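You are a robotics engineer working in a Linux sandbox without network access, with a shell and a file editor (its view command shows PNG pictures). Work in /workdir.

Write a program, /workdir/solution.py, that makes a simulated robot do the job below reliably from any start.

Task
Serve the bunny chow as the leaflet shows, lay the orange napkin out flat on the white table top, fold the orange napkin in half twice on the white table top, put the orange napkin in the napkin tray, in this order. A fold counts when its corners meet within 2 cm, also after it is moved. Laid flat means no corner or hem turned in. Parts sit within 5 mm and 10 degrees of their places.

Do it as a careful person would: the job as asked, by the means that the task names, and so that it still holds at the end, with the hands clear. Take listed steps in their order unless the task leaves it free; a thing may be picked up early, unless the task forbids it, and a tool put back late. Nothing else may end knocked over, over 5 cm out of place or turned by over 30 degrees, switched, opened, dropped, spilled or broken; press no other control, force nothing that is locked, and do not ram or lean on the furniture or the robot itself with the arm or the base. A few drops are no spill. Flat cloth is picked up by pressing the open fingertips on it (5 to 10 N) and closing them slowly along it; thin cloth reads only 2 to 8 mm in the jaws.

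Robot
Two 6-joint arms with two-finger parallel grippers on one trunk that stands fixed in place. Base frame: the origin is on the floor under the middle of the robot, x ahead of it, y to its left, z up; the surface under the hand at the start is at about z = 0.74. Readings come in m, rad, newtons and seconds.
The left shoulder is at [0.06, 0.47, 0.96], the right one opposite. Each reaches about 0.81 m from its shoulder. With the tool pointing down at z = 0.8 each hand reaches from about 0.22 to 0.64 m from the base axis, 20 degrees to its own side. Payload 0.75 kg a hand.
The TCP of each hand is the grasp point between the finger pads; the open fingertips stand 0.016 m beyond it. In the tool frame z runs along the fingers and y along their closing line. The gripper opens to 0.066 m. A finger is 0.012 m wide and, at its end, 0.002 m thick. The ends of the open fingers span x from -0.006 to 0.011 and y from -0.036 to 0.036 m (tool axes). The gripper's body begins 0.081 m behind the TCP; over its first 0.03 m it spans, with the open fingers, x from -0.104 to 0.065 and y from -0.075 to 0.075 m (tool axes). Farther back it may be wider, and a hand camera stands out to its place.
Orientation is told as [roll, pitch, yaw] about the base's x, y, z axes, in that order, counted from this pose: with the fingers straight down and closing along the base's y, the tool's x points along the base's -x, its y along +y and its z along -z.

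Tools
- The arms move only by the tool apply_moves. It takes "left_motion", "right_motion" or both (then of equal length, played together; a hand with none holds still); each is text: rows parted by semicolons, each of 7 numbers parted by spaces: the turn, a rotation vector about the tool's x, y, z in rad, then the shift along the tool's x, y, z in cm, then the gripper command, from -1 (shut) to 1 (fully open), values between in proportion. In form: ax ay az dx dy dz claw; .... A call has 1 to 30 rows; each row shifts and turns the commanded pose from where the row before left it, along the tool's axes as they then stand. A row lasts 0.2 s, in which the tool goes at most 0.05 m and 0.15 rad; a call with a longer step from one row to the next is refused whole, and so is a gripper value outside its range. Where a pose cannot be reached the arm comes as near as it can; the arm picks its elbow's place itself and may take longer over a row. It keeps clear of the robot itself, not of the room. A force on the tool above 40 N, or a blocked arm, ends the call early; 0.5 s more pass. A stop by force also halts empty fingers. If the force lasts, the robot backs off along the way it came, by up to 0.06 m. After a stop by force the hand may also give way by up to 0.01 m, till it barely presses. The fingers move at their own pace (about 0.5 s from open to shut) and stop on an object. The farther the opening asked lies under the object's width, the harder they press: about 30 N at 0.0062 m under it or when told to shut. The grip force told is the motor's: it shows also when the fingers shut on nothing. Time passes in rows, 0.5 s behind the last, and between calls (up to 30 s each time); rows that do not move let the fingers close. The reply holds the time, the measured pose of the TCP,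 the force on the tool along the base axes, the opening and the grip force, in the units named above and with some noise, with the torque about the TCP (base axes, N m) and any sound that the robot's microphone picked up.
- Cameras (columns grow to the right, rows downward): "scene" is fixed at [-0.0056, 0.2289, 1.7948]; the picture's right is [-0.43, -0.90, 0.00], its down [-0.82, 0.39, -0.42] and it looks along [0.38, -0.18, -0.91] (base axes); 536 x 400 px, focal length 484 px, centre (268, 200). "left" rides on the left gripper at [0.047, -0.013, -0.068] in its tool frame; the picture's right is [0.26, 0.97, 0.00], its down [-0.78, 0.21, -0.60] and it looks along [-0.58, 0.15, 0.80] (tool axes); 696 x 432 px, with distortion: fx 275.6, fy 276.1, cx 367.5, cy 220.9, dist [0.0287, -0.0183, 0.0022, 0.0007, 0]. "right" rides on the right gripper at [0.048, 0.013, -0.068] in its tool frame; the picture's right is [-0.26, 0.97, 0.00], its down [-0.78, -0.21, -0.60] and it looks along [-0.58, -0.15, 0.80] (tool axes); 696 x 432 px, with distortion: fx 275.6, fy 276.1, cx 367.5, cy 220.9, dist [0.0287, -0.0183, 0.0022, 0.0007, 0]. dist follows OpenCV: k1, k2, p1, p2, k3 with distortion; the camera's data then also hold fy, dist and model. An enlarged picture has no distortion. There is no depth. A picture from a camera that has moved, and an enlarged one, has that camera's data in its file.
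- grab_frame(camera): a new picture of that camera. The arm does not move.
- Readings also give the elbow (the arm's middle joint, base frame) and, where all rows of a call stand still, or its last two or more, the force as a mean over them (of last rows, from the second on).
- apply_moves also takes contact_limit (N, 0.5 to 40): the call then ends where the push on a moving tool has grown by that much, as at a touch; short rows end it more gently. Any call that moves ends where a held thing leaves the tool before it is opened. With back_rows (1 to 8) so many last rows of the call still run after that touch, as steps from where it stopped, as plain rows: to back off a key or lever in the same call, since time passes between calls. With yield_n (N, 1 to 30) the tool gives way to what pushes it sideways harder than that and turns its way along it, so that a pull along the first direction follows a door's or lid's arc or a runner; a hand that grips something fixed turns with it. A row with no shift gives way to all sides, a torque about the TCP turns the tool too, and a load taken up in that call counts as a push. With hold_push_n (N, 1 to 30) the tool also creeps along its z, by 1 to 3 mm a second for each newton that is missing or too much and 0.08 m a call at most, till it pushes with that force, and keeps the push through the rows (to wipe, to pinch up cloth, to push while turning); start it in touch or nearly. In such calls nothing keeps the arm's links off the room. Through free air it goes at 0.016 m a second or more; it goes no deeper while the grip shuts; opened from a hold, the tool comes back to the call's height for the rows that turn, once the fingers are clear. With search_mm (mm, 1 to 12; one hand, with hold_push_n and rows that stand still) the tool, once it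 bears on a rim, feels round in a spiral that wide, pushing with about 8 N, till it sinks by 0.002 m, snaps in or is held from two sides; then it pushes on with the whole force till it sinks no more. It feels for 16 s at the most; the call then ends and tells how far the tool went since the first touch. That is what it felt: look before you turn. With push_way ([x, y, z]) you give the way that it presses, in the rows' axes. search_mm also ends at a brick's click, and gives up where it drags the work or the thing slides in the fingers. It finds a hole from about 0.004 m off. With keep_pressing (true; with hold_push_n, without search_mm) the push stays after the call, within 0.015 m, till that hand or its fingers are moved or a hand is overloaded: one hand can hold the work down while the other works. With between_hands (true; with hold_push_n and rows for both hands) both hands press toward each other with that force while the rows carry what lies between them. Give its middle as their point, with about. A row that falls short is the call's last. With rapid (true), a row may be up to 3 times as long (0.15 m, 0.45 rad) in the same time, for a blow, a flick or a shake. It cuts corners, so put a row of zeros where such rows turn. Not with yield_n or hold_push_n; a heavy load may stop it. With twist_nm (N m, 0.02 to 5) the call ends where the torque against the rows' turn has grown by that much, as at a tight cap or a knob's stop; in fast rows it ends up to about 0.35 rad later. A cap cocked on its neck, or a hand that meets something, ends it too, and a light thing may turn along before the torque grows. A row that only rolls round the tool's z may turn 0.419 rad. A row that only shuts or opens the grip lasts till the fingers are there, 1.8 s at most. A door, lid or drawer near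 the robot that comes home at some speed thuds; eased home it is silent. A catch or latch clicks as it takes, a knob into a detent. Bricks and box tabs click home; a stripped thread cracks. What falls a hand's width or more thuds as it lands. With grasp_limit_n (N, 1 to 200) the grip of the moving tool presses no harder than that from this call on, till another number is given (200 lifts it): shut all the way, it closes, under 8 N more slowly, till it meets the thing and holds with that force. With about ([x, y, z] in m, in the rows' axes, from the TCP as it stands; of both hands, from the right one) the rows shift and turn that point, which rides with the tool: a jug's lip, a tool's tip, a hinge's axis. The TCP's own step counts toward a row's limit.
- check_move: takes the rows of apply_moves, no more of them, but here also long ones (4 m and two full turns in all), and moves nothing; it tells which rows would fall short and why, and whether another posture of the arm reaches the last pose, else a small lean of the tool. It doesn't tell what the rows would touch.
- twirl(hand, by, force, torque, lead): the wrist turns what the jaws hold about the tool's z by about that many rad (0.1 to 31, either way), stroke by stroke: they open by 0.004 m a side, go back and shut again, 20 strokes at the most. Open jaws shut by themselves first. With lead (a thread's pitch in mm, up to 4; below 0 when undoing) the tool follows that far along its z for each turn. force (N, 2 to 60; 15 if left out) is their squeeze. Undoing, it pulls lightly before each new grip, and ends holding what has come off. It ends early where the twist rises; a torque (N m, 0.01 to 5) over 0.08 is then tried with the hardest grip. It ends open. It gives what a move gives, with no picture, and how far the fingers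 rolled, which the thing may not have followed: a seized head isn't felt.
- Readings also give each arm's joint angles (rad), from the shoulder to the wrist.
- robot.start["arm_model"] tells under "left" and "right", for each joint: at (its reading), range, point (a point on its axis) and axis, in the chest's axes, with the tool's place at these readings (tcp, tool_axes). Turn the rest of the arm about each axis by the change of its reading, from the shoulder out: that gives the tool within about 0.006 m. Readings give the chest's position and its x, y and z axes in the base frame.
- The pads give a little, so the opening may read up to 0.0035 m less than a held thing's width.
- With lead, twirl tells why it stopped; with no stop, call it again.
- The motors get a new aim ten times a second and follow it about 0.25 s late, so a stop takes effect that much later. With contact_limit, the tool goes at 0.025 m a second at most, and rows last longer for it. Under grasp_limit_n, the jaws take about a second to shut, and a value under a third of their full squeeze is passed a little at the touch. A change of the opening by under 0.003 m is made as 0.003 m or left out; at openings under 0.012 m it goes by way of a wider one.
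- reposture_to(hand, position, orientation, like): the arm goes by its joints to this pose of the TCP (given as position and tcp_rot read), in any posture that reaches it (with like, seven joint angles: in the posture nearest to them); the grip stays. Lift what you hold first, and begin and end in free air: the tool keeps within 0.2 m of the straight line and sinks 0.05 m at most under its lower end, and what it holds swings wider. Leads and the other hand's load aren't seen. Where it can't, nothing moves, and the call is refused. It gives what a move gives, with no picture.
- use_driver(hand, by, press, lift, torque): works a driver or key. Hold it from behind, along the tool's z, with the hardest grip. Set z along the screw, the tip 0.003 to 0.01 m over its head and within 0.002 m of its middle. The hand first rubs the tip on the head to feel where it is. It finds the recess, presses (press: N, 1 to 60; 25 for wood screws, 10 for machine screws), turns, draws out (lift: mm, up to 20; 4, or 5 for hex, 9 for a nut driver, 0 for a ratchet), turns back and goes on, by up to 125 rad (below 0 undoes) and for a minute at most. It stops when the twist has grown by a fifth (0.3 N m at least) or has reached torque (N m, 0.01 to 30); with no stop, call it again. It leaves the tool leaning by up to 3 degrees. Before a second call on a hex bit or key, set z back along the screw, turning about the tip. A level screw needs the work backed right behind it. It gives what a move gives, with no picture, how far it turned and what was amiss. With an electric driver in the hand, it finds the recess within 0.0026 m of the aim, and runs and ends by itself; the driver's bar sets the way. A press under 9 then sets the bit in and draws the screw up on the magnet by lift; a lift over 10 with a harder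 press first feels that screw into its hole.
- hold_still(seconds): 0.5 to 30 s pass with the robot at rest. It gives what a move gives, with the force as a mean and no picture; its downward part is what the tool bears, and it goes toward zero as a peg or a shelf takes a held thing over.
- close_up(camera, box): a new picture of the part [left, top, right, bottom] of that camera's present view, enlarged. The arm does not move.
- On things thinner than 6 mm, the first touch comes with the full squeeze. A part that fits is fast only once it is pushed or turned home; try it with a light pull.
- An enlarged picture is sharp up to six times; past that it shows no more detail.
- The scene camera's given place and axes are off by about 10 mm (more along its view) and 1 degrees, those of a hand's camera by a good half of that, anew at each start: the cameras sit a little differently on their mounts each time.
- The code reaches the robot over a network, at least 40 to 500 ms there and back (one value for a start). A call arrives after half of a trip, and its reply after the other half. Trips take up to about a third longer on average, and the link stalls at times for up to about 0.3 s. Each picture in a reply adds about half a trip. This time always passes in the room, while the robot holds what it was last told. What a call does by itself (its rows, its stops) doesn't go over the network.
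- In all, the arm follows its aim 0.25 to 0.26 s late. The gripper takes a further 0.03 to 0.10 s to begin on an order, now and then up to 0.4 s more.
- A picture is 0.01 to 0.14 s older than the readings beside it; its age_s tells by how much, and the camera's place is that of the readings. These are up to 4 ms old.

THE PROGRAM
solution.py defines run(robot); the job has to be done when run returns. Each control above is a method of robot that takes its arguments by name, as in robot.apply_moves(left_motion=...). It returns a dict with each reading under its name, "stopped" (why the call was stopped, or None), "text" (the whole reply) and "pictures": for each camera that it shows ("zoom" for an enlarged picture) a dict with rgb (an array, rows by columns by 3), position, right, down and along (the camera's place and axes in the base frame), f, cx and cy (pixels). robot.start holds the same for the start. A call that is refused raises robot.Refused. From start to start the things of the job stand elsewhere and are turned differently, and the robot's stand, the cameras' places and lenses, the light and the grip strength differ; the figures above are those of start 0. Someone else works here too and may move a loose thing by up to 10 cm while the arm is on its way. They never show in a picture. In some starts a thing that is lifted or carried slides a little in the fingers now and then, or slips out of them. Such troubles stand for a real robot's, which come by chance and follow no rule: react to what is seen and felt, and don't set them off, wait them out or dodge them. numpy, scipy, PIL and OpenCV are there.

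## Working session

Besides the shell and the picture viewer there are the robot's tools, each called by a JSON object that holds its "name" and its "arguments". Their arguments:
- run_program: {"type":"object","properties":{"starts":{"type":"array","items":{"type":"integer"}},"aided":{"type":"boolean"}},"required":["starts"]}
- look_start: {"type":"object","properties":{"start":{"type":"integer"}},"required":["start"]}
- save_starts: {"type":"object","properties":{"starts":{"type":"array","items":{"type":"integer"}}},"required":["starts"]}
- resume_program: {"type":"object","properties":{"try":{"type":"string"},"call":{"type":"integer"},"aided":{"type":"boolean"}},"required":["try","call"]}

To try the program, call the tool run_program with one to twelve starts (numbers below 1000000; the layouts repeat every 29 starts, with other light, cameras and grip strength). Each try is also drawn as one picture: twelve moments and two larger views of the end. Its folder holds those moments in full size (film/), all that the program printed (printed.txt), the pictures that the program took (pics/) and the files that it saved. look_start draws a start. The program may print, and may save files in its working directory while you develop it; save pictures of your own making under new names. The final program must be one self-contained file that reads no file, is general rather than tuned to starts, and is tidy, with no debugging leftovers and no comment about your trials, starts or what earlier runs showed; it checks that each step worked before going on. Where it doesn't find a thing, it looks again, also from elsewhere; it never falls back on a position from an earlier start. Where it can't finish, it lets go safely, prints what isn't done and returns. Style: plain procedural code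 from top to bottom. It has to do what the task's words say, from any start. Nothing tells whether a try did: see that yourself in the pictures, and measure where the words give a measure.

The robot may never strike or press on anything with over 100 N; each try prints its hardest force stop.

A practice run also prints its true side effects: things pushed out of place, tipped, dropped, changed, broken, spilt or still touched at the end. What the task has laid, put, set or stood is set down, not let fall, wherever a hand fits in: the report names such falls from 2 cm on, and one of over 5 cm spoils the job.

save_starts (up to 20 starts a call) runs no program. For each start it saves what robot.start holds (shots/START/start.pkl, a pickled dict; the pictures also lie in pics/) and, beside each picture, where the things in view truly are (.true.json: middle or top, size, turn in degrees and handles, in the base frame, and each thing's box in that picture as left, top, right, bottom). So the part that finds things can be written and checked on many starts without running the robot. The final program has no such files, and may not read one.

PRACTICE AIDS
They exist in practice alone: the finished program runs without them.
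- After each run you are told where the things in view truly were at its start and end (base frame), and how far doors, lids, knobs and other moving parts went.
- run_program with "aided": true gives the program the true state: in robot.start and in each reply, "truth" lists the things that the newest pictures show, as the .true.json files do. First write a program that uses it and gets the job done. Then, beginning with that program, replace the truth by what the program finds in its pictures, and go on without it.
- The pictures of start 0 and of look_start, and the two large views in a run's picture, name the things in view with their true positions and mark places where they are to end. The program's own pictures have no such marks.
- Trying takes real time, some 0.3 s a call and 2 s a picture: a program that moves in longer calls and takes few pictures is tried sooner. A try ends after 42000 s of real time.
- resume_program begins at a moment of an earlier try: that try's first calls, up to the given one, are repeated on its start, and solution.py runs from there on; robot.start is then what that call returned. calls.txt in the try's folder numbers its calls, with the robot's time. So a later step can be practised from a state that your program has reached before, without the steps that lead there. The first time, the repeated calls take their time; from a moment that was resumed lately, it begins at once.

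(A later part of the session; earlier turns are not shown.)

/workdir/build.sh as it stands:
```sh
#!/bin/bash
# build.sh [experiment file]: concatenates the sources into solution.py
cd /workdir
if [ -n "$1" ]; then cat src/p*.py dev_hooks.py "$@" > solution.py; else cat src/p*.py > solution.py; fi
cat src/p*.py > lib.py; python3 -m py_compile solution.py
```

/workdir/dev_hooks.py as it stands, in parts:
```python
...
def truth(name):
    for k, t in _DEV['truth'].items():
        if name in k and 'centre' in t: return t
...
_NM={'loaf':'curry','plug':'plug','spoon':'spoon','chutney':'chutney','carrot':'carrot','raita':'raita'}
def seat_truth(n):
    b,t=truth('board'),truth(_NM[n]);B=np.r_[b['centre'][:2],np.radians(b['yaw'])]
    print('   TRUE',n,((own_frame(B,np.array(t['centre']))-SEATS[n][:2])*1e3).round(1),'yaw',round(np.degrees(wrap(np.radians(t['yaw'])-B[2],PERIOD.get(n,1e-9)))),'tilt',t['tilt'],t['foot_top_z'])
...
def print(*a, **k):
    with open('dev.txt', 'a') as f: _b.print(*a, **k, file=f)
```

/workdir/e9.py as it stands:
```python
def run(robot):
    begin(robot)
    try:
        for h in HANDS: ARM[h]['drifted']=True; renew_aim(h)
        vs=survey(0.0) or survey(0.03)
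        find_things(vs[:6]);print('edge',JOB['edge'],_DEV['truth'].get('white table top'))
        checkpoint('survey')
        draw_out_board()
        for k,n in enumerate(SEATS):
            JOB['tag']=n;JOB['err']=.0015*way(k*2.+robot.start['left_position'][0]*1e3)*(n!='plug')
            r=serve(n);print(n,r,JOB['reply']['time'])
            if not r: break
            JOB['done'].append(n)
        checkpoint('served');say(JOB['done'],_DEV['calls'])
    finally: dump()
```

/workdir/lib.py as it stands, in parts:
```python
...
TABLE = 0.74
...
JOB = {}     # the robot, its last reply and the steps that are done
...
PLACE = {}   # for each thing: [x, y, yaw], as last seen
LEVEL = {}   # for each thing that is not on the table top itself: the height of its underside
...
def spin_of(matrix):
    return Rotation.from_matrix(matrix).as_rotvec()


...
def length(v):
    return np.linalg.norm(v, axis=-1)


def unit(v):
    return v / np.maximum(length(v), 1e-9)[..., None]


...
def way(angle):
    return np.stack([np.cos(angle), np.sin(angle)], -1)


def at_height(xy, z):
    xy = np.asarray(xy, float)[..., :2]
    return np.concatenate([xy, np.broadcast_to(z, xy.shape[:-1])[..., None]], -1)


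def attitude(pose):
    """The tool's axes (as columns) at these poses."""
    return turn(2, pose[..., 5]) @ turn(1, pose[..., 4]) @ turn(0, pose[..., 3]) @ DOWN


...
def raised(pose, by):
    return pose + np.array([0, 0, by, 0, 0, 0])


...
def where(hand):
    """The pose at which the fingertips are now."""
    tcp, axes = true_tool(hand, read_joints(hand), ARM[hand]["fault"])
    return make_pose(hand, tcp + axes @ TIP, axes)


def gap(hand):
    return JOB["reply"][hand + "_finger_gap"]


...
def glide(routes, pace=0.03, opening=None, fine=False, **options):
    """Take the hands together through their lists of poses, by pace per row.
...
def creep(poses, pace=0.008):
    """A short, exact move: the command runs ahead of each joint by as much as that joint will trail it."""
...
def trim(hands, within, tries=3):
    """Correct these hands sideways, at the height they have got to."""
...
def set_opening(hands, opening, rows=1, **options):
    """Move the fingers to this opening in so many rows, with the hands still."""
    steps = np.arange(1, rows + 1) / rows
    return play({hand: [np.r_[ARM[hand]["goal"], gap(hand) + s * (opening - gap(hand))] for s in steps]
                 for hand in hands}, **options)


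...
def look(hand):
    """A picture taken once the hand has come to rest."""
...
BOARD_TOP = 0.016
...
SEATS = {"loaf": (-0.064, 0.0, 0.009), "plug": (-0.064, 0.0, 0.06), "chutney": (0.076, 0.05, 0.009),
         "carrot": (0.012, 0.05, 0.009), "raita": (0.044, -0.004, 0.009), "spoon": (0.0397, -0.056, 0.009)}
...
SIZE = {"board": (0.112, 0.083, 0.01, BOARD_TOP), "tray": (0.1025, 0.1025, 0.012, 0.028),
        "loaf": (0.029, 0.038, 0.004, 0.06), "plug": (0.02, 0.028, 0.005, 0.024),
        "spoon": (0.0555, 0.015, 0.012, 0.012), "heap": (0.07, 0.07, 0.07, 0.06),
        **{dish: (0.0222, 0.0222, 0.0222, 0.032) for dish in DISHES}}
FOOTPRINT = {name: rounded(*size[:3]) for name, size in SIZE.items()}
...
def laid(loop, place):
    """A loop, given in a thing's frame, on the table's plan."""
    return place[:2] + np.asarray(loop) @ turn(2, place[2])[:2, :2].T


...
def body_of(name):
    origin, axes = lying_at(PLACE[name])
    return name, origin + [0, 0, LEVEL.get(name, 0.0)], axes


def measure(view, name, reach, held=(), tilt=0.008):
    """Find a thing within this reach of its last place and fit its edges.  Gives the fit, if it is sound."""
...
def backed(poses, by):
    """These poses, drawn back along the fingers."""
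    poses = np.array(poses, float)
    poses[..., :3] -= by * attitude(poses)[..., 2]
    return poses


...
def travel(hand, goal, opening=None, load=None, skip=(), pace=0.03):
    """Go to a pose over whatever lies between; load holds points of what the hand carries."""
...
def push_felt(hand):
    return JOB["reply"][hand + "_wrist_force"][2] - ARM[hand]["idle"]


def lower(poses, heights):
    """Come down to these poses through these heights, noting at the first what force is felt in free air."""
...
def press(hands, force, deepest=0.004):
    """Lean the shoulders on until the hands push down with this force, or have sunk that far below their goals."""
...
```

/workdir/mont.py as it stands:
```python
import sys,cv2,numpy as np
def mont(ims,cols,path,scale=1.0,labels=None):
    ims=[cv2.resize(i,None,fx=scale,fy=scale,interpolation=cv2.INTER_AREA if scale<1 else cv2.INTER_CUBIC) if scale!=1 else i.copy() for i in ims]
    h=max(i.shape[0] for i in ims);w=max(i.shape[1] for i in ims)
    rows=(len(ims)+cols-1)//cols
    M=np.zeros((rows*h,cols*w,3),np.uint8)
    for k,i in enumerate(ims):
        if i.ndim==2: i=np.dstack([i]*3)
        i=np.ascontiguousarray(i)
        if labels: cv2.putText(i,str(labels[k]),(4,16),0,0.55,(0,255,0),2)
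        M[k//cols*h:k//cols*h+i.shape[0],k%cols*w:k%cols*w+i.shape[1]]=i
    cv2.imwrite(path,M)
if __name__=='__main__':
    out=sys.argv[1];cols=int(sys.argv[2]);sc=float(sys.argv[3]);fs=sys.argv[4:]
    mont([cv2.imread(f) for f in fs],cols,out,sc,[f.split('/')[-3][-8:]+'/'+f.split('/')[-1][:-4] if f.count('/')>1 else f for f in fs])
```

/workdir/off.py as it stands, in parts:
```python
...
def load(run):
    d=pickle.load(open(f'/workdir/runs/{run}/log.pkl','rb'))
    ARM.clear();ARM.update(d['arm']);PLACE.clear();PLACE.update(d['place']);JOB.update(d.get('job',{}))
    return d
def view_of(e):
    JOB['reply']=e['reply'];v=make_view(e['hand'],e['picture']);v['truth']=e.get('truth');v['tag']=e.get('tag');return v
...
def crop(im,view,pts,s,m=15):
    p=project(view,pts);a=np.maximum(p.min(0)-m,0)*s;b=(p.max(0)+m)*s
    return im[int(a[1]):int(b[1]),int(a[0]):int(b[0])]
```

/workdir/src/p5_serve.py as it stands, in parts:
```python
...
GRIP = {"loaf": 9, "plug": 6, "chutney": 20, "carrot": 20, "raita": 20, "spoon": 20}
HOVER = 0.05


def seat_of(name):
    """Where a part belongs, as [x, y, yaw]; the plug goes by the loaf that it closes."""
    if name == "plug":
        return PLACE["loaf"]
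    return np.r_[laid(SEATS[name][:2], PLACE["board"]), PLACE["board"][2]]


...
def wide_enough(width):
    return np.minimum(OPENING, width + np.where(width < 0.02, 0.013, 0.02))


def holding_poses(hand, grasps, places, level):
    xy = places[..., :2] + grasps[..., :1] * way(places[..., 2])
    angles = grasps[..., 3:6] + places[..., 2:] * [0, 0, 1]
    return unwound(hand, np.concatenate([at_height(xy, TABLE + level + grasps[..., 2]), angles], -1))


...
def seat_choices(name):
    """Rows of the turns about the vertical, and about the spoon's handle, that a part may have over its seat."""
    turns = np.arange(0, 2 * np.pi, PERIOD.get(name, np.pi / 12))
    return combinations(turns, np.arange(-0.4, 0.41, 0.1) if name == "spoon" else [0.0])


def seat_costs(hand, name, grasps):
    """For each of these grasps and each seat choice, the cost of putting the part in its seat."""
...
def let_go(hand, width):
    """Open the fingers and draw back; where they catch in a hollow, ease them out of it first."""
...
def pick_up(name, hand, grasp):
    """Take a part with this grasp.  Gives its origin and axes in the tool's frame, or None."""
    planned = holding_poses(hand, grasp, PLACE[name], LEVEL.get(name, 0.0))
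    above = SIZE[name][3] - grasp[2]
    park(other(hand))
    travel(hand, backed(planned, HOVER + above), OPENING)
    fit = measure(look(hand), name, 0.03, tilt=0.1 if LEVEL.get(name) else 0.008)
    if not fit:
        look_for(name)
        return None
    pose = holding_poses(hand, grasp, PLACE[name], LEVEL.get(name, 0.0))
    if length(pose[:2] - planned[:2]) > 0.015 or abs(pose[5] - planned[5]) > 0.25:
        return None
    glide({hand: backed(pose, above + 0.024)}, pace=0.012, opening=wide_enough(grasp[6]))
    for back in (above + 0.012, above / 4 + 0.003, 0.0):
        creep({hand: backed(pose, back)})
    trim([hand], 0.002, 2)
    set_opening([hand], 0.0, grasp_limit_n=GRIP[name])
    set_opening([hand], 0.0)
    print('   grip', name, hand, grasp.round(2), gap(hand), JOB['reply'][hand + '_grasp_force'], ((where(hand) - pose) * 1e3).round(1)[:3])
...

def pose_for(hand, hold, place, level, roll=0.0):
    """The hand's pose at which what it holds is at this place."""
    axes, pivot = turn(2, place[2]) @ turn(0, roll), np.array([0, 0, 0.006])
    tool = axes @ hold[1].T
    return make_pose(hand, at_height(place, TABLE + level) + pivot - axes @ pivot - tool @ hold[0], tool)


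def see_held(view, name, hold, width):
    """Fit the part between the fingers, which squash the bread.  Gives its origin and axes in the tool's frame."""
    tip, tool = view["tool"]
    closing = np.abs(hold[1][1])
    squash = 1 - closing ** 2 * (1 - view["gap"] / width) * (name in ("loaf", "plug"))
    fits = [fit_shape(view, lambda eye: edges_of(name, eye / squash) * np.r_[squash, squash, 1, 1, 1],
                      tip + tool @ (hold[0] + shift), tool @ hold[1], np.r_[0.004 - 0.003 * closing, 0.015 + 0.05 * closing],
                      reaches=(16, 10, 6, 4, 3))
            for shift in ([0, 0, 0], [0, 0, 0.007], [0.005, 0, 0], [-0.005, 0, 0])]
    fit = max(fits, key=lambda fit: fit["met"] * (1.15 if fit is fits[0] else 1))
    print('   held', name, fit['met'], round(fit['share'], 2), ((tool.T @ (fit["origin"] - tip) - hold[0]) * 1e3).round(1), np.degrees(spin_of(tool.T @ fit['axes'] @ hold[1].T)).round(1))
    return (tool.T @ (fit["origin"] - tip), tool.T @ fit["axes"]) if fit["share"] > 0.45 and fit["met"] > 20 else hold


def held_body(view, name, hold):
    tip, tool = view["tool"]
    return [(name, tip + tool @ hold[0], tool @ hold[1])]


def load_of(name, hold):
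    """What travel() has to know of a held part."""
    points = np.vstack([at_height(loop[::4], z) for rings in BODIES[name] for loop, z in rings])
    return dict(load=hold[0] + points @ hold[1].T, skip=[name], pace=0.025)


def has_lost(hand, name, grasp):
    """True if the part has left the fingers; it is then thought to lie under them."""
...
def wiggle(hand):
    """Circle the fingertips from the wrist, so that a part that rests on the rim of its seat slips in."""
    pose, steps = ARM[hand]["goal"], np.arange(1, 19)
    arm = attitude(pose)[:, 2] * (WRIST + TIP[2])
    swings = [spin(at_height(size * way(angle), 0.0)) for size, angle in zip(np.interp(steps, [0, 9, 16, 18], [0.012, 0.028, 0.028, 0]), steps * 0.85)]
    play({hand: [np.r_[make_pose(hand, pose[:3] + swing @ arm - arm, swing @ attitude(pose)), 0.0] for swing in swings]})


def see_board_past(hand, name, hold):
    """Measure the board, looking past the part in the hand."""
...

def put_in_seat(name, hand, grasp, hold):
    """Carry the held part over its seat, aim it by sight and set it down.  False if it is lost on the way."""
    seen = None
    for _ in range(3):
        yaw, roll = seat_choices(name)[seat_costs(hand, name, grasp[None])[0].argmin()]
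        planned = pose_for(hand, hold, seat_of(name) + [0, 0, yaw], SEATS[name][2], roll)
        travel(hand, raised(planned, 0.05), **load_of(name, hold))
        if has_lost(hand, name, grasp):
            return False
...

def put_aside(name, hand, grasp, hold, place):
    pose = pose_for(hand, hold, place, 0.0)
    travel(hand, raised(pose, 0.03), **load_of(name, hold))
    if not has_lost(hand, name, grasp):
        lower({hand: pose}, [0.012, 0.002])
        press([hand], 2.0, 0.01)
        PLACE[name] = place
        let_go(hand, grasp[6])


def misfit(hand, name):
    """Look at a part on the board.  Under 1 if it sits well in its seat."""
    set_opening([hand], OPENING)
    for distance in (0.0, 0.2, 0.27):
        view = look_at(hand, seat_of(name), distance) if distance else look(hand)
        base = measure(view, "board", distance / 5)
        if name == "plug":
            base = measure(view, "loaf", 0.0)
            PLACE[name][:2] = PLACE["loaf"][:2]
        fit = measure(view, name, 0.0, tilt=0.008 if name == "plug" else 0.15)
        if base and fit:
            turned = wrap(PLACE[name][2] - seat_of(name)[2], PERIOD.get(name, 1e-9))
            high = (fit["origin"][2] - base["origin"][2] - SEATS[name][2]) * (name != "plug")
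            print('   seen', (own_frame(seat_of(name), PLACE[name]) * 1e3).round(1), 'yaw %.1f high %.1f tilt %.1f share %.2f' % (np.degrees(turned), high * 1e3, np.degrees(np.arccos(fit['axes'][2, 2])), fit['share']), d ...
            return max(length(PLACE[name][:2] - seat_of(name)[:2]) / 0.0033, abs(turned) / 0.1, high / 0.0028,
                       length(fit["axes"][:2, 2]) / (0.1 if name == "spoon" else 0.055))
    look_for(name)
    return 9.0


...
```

```bash
cd /workdir; python3 - <<'P'
import json
d=json.load(open('shots/1/pics/000_scene.true.json'))
for t in (d if isinstance(d,list) else d.get('things',d)): print(t)
P
python3 -c "
import cv2
i=cv2.imread('/workdir/start0/pics/000_scene.png');cv2.imwrite('/workdir/v/a.png',cv2.resize(i,None,fx=2.2,fy=2.2,interpolation=cv2.INTER_CUBIC))"
```

```text
{'name': 'serving board', 'centre': [0.341, -0.168, 0.748], 'size': [0.224, 0.166, 0.016], 'yaw': -96.0, 'tilt': 0, 'foot_top_z': [0.74, 0.756], 'box': [268, 211, 367, 322]}
{'name': 'curry-filled loaf', 'centre': [0.492, -0.443, 0.77], 'size': [0.058, 0.076, 0.06], 'yaw': 79.0, 'tilt': 0, 'foot_top_z': [0.74, 0.8], 'box': [427, 282, 474, 320]}
{'name': 'bread plug', 'centre': [0.586, 0.037, 0.752], 'size': [0.04, 0.056, 0.024], 'yaw': -86.0, 'tilt': 0, 'foot_top_z': [0.74, 0.764], 'box': [315, 129, 339, 154]}
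{'name': 'sambal spoon', 'centre': [0.469, -0.121, 0.746], 'size': [0.111, 0.03, 0.012], 'yaw': 88.0, 'tilt': 0, 'foot_top_z': [0.74, 0.752], 'box': [325, 199, 358, 233]}
{'name': 'carrot sambal dish', 'centre': [0.535, -0.325, 0.756], 'size': [0.045, 0.045, 0.032], 'yaw': -18.0, 'tilt': 0, 'foot_top_z': [0.74, 0.772], 'box': [413, 243, 433, 262]}
{'name': 'chutney dish', 'centre': [0.553, -0.059, 0.756], 'size': [0.045, 0.045, 0.032], 'yaw': -13.0, 'tilt': 0, 'foot_top_z': [0.74, 0.772], 'box': [338, 165, 357, 184]}
{'name': 'raita dish', 'centre': [0.334, -0.352, 0.756], 'size': [0.045, 0.045, 0.032], 'yaw': 115.0, 'tilt': 0, 'foot_top_z': [0.74, 0.772], 'box': [367, 312, 376, 332]}
{'name': 'orange napkin', 'centre': [0.475, 0.188, 0.755], 'corners': [[0.575, 0.112, 0.749], [0.566, 0.292, 0.741], [0.401, 0.242, 0.758], [0.496, 0.051, 0.741]], 'top_z': 0.794, 'own_corners': [[0.447, 0.202, 0.74], [0.418, 0.111, 0.76], [0.496, 0.051, 0.741], [0.566, 0.292, 0.741]], 'lies_open': 0.38, 'box': [221, 86, 304, 165]}
{'name': 'white table top', 'top': [0.556, 0.04, 0.74], 'size': [1.3, 0.64], 'yaw': -90.0}
{'name': 'tray', 'top': [0.38, 0.401, 0.745], 'size': [0.195, 0.195], 'yaw': -88.0}
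{'name': 'leaflet', 'centre': [0.769, -0.151, 0.873], 'size': [0.42, 0.193, 0.265], 'yaw': -91.0, 'tilt': 0, 'foot_top_z': [0.74, 1.005], 'box': [344, 19, 536, 224]}
{'name': 'napkin tray', 'centre': [0.38, 0.401, 0.754], 'size': [0.205, 0.205, 0.028], 'yaw': -88.0, 'tilt': 0, 'foot_top_z': [0.74, 0.768], 'box': [118, 52, 225, 129]}
```

View /workdir/v/a.png

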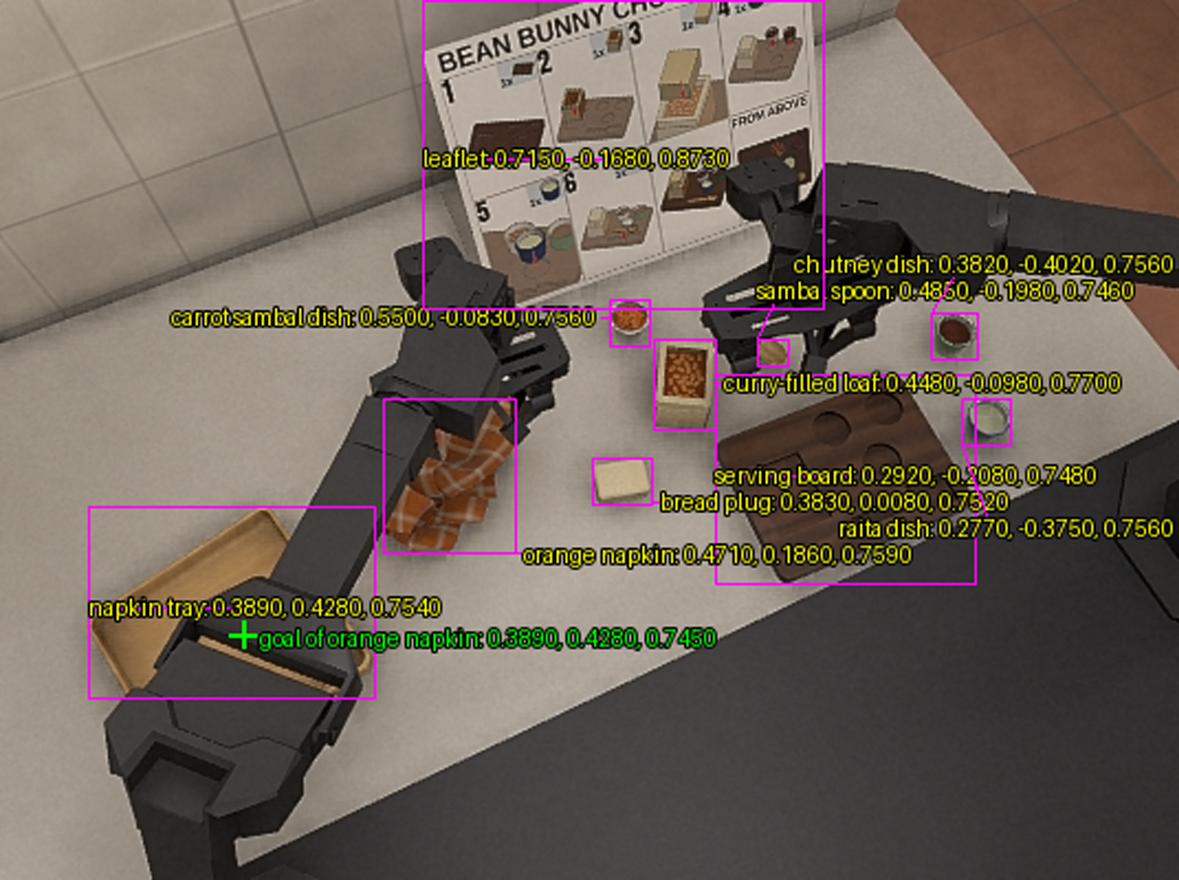

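```bash
cd /workdir; cat off.py t20.py; grep -n "plug" runs/050_start*/dev.txt | grep TRUE
```

```text
# offline helpers
import pickle, copy, cv2, numpy as np
from lib import *
import lib
from mont import mont
np.set_printoptions(precision=4, suppress=True, linewidth=170)
def load(run):
    d=pickle.load(open(f'/workdir/runs/{run}/log.pkl','rb'))
    ARM.clear();ARM.update(d['arm']);PLACE.clear();PLACE.update(d['place']);JOB.update(d.get('job',{}))
    return d
def view_of(e):
    JOB['reply']=e['reply'];v=make_view(e['hand'],e['picture']);v['truth']=e.get('truth');v['tag']=e.get('tag');return v
def draw(view,pts,col=(0,255,0),im=None,s=1):
    im=cv2.resize(view['rgb'][...,::-1],None,fx=s,fy=s,interpolation=cv2.INTER_CUBIC) if im is None else im
    for p in project(view,pts):
        if np.abs(p).max()<3000: cv2.circle(im,(int((p[0]+.5)*s*16-8),int((p[1]+.5)*s*16-8)),10,col,-1,cv2.LINE_AA,4)
    return im
def crop(im,view,pts,s,m=15):
    p=project(view,pts);a=np.maximum(p.min(0)-m,0)*s;b=(p.max(0)+m)*s
    return im[int(a[1]):int(b[1]),int(a[0]):int(b[0])]
from off import *
import glob
NM={'loaf':'curry-filled loaf','plug':'bread plug'}
for run in sorted(glob.glob('runs/049*')):
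    d=load(run[5:]);L=[e for e in d['log'] if e['tag']=='plug' and e['level'].get('plug',0)>.03 and e['reply'][e['hand']+'_finger_gap']>.06][:3]
    for e in L:
        v=view_of(e);t=e['truth'][NM['plug']];l=e['truth'][NM['loaf']];PLACE.clear();PLACE.update(copy.deepcopy(e['place']));LEVEL.clear();LEVEL.update(e['level']);LEVEL['plug']=.06
        PLACE['plug'][:2]=PLACE['loaf'][:2]
        b=measure(v,'loaf',0);f=measure(v,'plug',0)
        print(run[5:],'true',(np.subtract(t['centre'],l['centre'])*1e3)[:2],t['tilt'],'loaf',b and (b['met'],round(float(b['share']),2)),'plug',f and (f['met'],round(float(f['share']),2)),((PLACE['plug']-PLACE['loaf'])*1e3)[:2].round(1),'steep %.2f'%unit(v['eye']-at_height(PLACE['loaf'],.81))[2])
runs/050_start1/dev.txt:15:   TRUE plug [-2.9 -4. ] yaw 0 tilt 0 [0.8, 0.824]
runs/050_start14/dev.txt:21:   TRUE plug [3.  1.1] yaw -1 tilt 0 [0.8, 0.824]
runs/050_start15/dev.txt:23:   TRUE plug [ 2.  -2.2] yaw 0 tilt 0 [0.8, 0.824]
runs/050_start27/dev.txt:17:   TRUE plug [-2.9 -3.5] yaw 0 tilt 0 [0.8, 0.824]
runs/050_start6/dev.txt:15:   TRUE plug [-2.9  3.3] yaw 1 tilt 10 [0.8, 0.833]
runs/050_start6/dev.txt:21:   TRUE plug [-3.9  3.4] yaw 0 tilt 0 [0.8, 0.824]
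runs/050_start7/dev.txt:15:   TRUE plug [ 2.9 -1.9] yaw 0 tilt 0 [0.8, 0.824]
```

```bash
cd /workdir; cat > t22.py <<'P'
from off import *
import glob
NM={'loaf':'curry-filled loaf','plug':'bread plug'}
ims=[]
for run in sorted(glob.glob('runs/05[0]*')+glob.glob('runs/049*')):
    d=load(run[5:]);L=[e for e in d['log'] if e['tag'] in('plug',) and e['level'].get('plug',0)>.03 and e['reply'][e['hand']+'_finger_gap']>.06][:3]
    for e in L:
        v=view_of(e);t=e['truth'][NM['plug']];l=e['truth'][NM['loaf']];PLACE.clear();PLACE.update(copy.deepcopy(e['place']));LEVEL.clear();LEVEL.update(e['level']);LEVEL['plug']=.06
        PLACE['plug'][:2]=PLACE['loaf'][:2]
        b=measure(v,'loaf',0);PLACE['plug'][:2]=PLACE['loaf'][:2];f=measure(v,'plug',0,tilt=.15)
        print(run[5:],'true',(np.subtract(t['centre'],l['centre'])*1e3)[:2],t['tilt'],'plug',f and (f['met'],round(float(f['share']),2),round(np.degrees(np.arccos(f['axes'][2,2])),1),round((f['origin'][2]-.8)*1e3,1)),((PLACE['plug']-PLACE['loaf'])*1e3)[:2].round(1),'steep %.2f'%unit(v['eye']-at_height(PLACE['loaf'],.81))[2])
        im=cv2.resize(v['rgb'][...,::-1],None,fx=2,fy=2,interpolation=cv2.INTER_CUBIC)
        c=crop(im,v,at_height(laid(FOOTPRINT['loaf'],PLACE['loaf']),.81),2,25)
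        c=cv2.resize(c,(260,260));cv2.putText(c,'%s t%d'%(run[5:],t['tilt']),(2,14),0,.5,(0,255,0),1);ims.append(c)
ims+=[ims[0]*0]*(-len(ims)%5)
cv2.imwrite('v/a.png',np.vstack([np.hstack(ims[k:k+5]) for k in range(0,len(ims),5)]))
P
./build.sh; python3 t22.py
```

```text
049_start1 true [1. 1.] 0 plug None [0. 0.] steep 0.40
049_start1 true [1. 1.] 0 plug (66, 0.65, np.float64(1.0), np.float64(9.1)) [-5.   9.9] steep 0.94
049_start1 true [1. 1.] 0 plug None [0. 0.] steep 1.00
049_start14 true [1. 0.] 0 plug (61, 0.58, np.float64(2.5), np.float64(7.7)) [-0.5 -2.2] steep 0.96
049_start14 true [1. 0.] 0 plug (78, 0.85, np.float64(3.6), np.float64(-1.8)) [1.1 0.5] steep 0.99
049_start14 true [1. 0.] 0 plug (62, 0.57, np.float64(1.7), np.float64(5.8)) [-0.3 -0.7] steep 0.96
049_start15 true [-2. -1.] 0 plug (91, 0.84, np.float64(2.6), np.float64(-2.8)) [-2.3 -0.8] steep 0.88
049_start15 true [-2. -1.] 0 plug (74, 0.8, np.float64(4.6), np.float64(-2.6)) [-1.3  0.8] steep 0.99
049_start15 true [-2. -1.] 0 plug (70, 0.65, np.float64(11.7), np.float64(9.7)) [-4.  -2.9] steep 0.94
049_start27 true [-391.  112.] 180 plug (55, 0.52, np.float64(6.7), np.float64(-0.0)) [-7.8 -5.5] steep 0.93
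049_start27 true [-391.  112.] 180 plug (57, 0.62, np.float64(0.5), np.float64(4.4)) [0.3 7.6] steep 0.99
049_start27 true [-391.  112.] 180 plug None [0. 0.] steep 0.99
049_start6 true [-3. -2.] 6 plug (65, 0.6, np.float64(5.4), np.float64(8.9)) [-0.1 -4.1] steep 0.96
049_start6 true [-3. -2.] 6 plug (86, 0.81, np.float64(12.3), np.float64(3.2)) [-3.3 -2.9] steep 1.00
049_start6 true [-3. -2.] 6 plug (66, 0.61, np.float64(5.1), np.float64(6.7)) [-4.  -4.2] steep 0.95
049_start7 true [-1. -2.] 0 plug (64, 0.59, np.float64(0.4), np.float64(5.6)) [-0.7 -3.2] steep 0.96
049_start7 true [-1. -2.] 0 plug (89, 0.82, np.float64(10.3), np.float64(-1.2)) [-0.1  0.9] steep 0.96
049_start7 true [-1. -2.] 0 plug (92, 1.0, np.float64(1.7), np.float64(-4.7)) [-0.9 -1.8] steep 0.98
050_start1 true [-2.  2.] 0 plug None [0. 0.] steep 0.57
050_start1 true [-2.  2.] 0 plug (65, 0.73, np.float64(0.6), np.float64(7.9)) [-4.5  1.3] steep 0.93
050_start14 true [ 2. -2.] 0 plug (95, 0.87, np.float64(4.4), np.float64(-3.4)) [ 0.4 -1.7] steep 0.97
050_start15 true [-2. -1.] 0 plug (91, 0.84, np.float64(2.6), np.float64(-2.9)) [-2.3 -0.7] steep 0.85
050_start27 true [-1. -2.] 0 plug (73, 0.68, np.float64(2.2), np.float64(0.1)) [-0.6 -2.6] steep 0.94
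050_start6 true [-2. -2.] 10 plug (82, 0.75, np.float64(2.4), np.float64(5.9)) [-3.5 -1.8] steep 0.95
050_start6 true [-2. -2.] 10 plug (79, 0.72, np.float64(2.7), np.float64(6.0)) [-2.5 -1.5] steep 0.96
050_start6 true [-2. -2.] 0 plug (56, 0.53, np.float64(11.0), np.float64(3.5)) [-4.7 -4.7] steep 0.98
050_start7 true [-2. -2.] 0 plug (77, 0.71, np.float64(8.7), np.float64(1.3)) [-1.3 -4.4] steep 0.96
```

View /workdir/v/a.png

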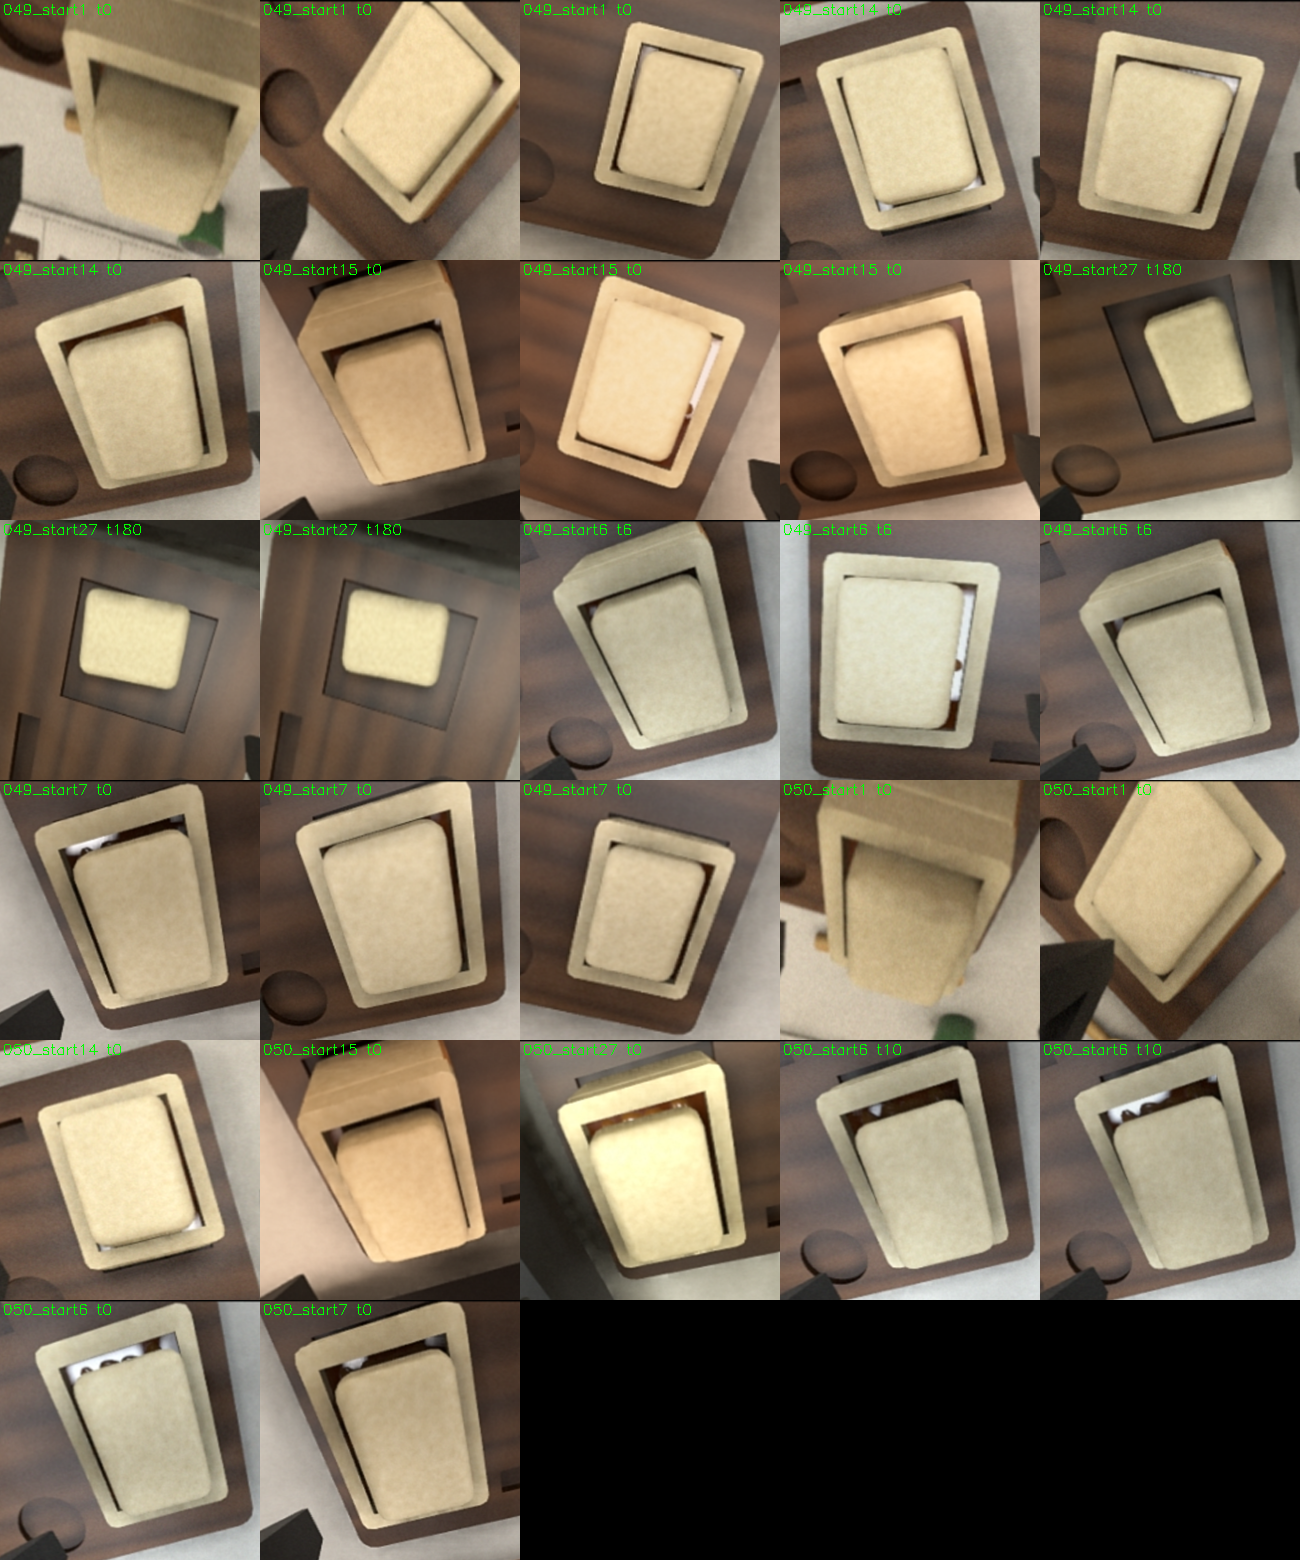

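```bash
cd /workdir; python3 - <<'P'
s=open('src/p5_serve.py').read()
a=s.index("    pose = holding_poses(hand, grasp, PLACE[name], LEVEL.get(name, 0.0))\n    if length(pose[:2] - planned[:2]) > 0.015")
b=s.index("def pose_for")
s=s[:a]+'''    pose = holding_poses(hand, grasp, PLACE[name], level)
    if length(pose[:2] - planned[:2]) > 0.015 or abs(pose[5] - planned[5]) > 0.25:
        return None
    if level:
        pose[:2] += fit["axes"][:2, 2] * (grasp[2] + above / 2)
        pose[2] = max(pose[2], TABLE + BOARD_TOP + 0.001)
    glide({hand: backed(pose, above + 0.024)}, pace=0.012, opening=wide_enough(grasp[6]))
    for back in (above + 0.012, above / 4 + 0.003, 0.0):
        creep({hand: backed(pose, back)})
    trim([hand], 0.002, 2)
    set_opening([hand], 0.0, grasp_limit_n=GRIP[name])
    set_opening([hand], 0.0)
    print('   grip', name, hand, grasp.round(2), gap(hand), JOB['reply'][hand + '_grasp_force'], ((where(hand) - pose) * 1e3).round(1)[:3])
    if not grasp[6] * (0.7 if name in BREAD else 1.0) - 0.004 < gap(hand) < grasp[6] + 0.005:
        let_go(hand, grasp[6])
        return None
    now = where(hand)
    origin, axes = attitude(now).T @ (body_of(name)[1] - now[:3]), attitude(now).T @ fit["axes"]
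    origin[1] = -grasp[2] * axes[1, 2]
    LEVEL.pop(name, None)
    glide({hand: raised(pose, 0.035)}, pace=0.012)
    return None if has_lost(hand, name, grasp) else (origin, axes)


'''+s[b:]
s=s.replace('''    planned = holding_poses(hand, grasp, PLACE[name], LEVEL.get(name, 0.0))
    above = SIZE[name][3] - grasp[2]
''','''    level, above = LEVEL.get(name, 0.0), SIZE[name][3] - grasp[2]
    planned = holding_poses(hand, grasp, PLACE[name], level)
''').replace('tilt=0.1 if LEVEL.get(name) else 0.008)','tilt=0.1 if level and name != "plug" else 0.008)')
s=s.replace('(name in ("loaf", "plug"))','(name in BREAD)')
a=s.index("def put_in_seat");b=s.index("def put_aside")
s=s[:a]+'''def aim_at_seat(name, hand, grasp, hold):
    """Carry the held part over its seat and aim it by sight.  Gives the pose in which it
    will sit, its turn there and how it lies in the hand, or None if it is lost on the way."""
    seen = None
    for _ in range(3):
        yaw, roll = seat_choices(name)[seat_costs(hand, name, grasp[None])[0].argmin()]
        planned = pose_for(hand, hold, seat_of(name) + [0, 0, yaw], SEATS[name][2], roll)
        travel(hand, raised(planned, 0.035 if name == "plug" else 0.05), **load_of(name, hold))
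        if has_lost(hand, name, grasp):
            return None
        view = look(hand)
        hold = see_held(view, name, hold, grasp[6])
        seen = measure(view, "board", 0.0, held_body(view, name, hold)) or seen
        if name == "plug":
            seen = measure(view, "loaf", 0.0, held_body(view, name, hold)) or seen
        pose = pose_for(hand, hold, seat_of(name) + [0, 0, yaw], SEATS[name][2], roll)
        print('   aim', ((pose - planned) * 1e3).round(1), seen and (seen['met'], round(float(seen['share']), 2))); aim_truth(view, name, hold)
        if not seen:
            seen = see_board_past(hand, name, hold)
        elif length(pose[:2] - planned[:2]) < 0.015:
            break
    # The fingertips stay above the rim of the seat.
    pose[2] = max(pose[2], TABLE + (SEATS["loaf"][2] + SIZE["loaf"][3] + 0.005 if name == "plug" else BOARD_TOP))
    return pose, yaw, hold


def went_in(name, hand, grasp, hold, pose):
    """Ease the held part into its seat.  False if it is felt or seen to catch on the rim."""
    for height in (0.006, 0.0015):
        creep({hand: raised(pose, height)})
    if name != "plug":
        press([hand], 3.0, 0.007)
        print('   pressed', ((where(hand) - pose) * 1e3).round(1)[:3], round(push_felt(hand), 1), end='')
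        wiggle(hand)
    print('   end', ((where(hand) - pose) * 1e3).round(1)[:3], round(push_felt(hand), 1))
    high = where(hand)[2] - pose[2]
    if name not in BREAD:
        return high < 0.0035
    origin, axes = see_held(look(hand), name, hold, grasp[6]); seat_truth(name)
    return high < 0.006 and length(spin_of(axes @ hold[1].T)[:2]) < 0.07


def put_in_seat(name, hand, grasp, hold):
    """Set the held part down in its seat, aiming anew where it catches.  False if it is lost on the way."""
    for tries_left in (2, 1, 0):
        aim = aim_at_seat(name, hand, grasp, hold)
        if aim is None:
            return False
        pose, yaw, hold = aim
        lower({hand: pose}, [0.028, 0.02, 0.012])
        trim([hand], 0.0007)
        if has_lost(hand, name, grasp):
            return False
        if went_in(name, hand, grasp, hold, pose) or not tries_left:
            break
        glide({hand: raised(pose, 0.03)}, pace=0.012)
    LEVEL[name], PLACE[name] = SEATS[name][2], seat_of(name) + [0, 0, yaw]
    let_go(hand, grasp[6])
    return True


'''+s[b:]
s=s.replace('''            return max(length(PLACE[name][:2] - seat_of(name)[:2]) / 0.0033, abs(turned) / 0.1, high / 0.0028,
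                       length(fit["axes"][:2, 2]) / (0.1 if name == "spoon" else 0.055))''','''            aside, lean = length(PLACE[name][:2] - seat_of(name)[:2]), length(fit["axes"][:2, 2])
            if name == "spoon":
                return max(aside / 0.0046, abs(turned) / 0.12, high / 0.006, lean / 0.13)
            return max(aside / 0.0035, abs(turned) / 0.1, high / 0.0028, lean / 0.055)''')
s=s.replace('HOVER = 0.05\n','BREAD = ("loaf", "plug")\nHOVER = 0.05\n')
open('src/p5_serve.py','w').write(s)
open('dev_hooks.py','a').write('''def aim_truth(view, name, hold):
    t = truth(_NM[name]); tip, tool = view['tool']; mid = tip + tool @ (hold[0] + hold[1] @ [0, 0, SIZE[name][3] / 2])
    base = truth('curry') if name == 'plug' else truth('board'); est = PLACE['loaf' if name == 'plug' else 'board']
    if t and base: print('   EST-TRUE held', ((mid - t['centre']) * 1e3).round(1), 'base', ((est[:2] - base['centre'][:2]) * 1e3).round(1), 'yaw %.0f' % np.degrees(where(view['hand'])[5]))
''')
s=open('e9.py').read()
s=s.replace(";JOB['err']=.0015*way(k*2.+robot.start['left_position'][0]*1e3)*(n!='plug')","")
open('e9.py','w').write(s)
P
./build.sh e9.py
```

```text
(no output)
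```

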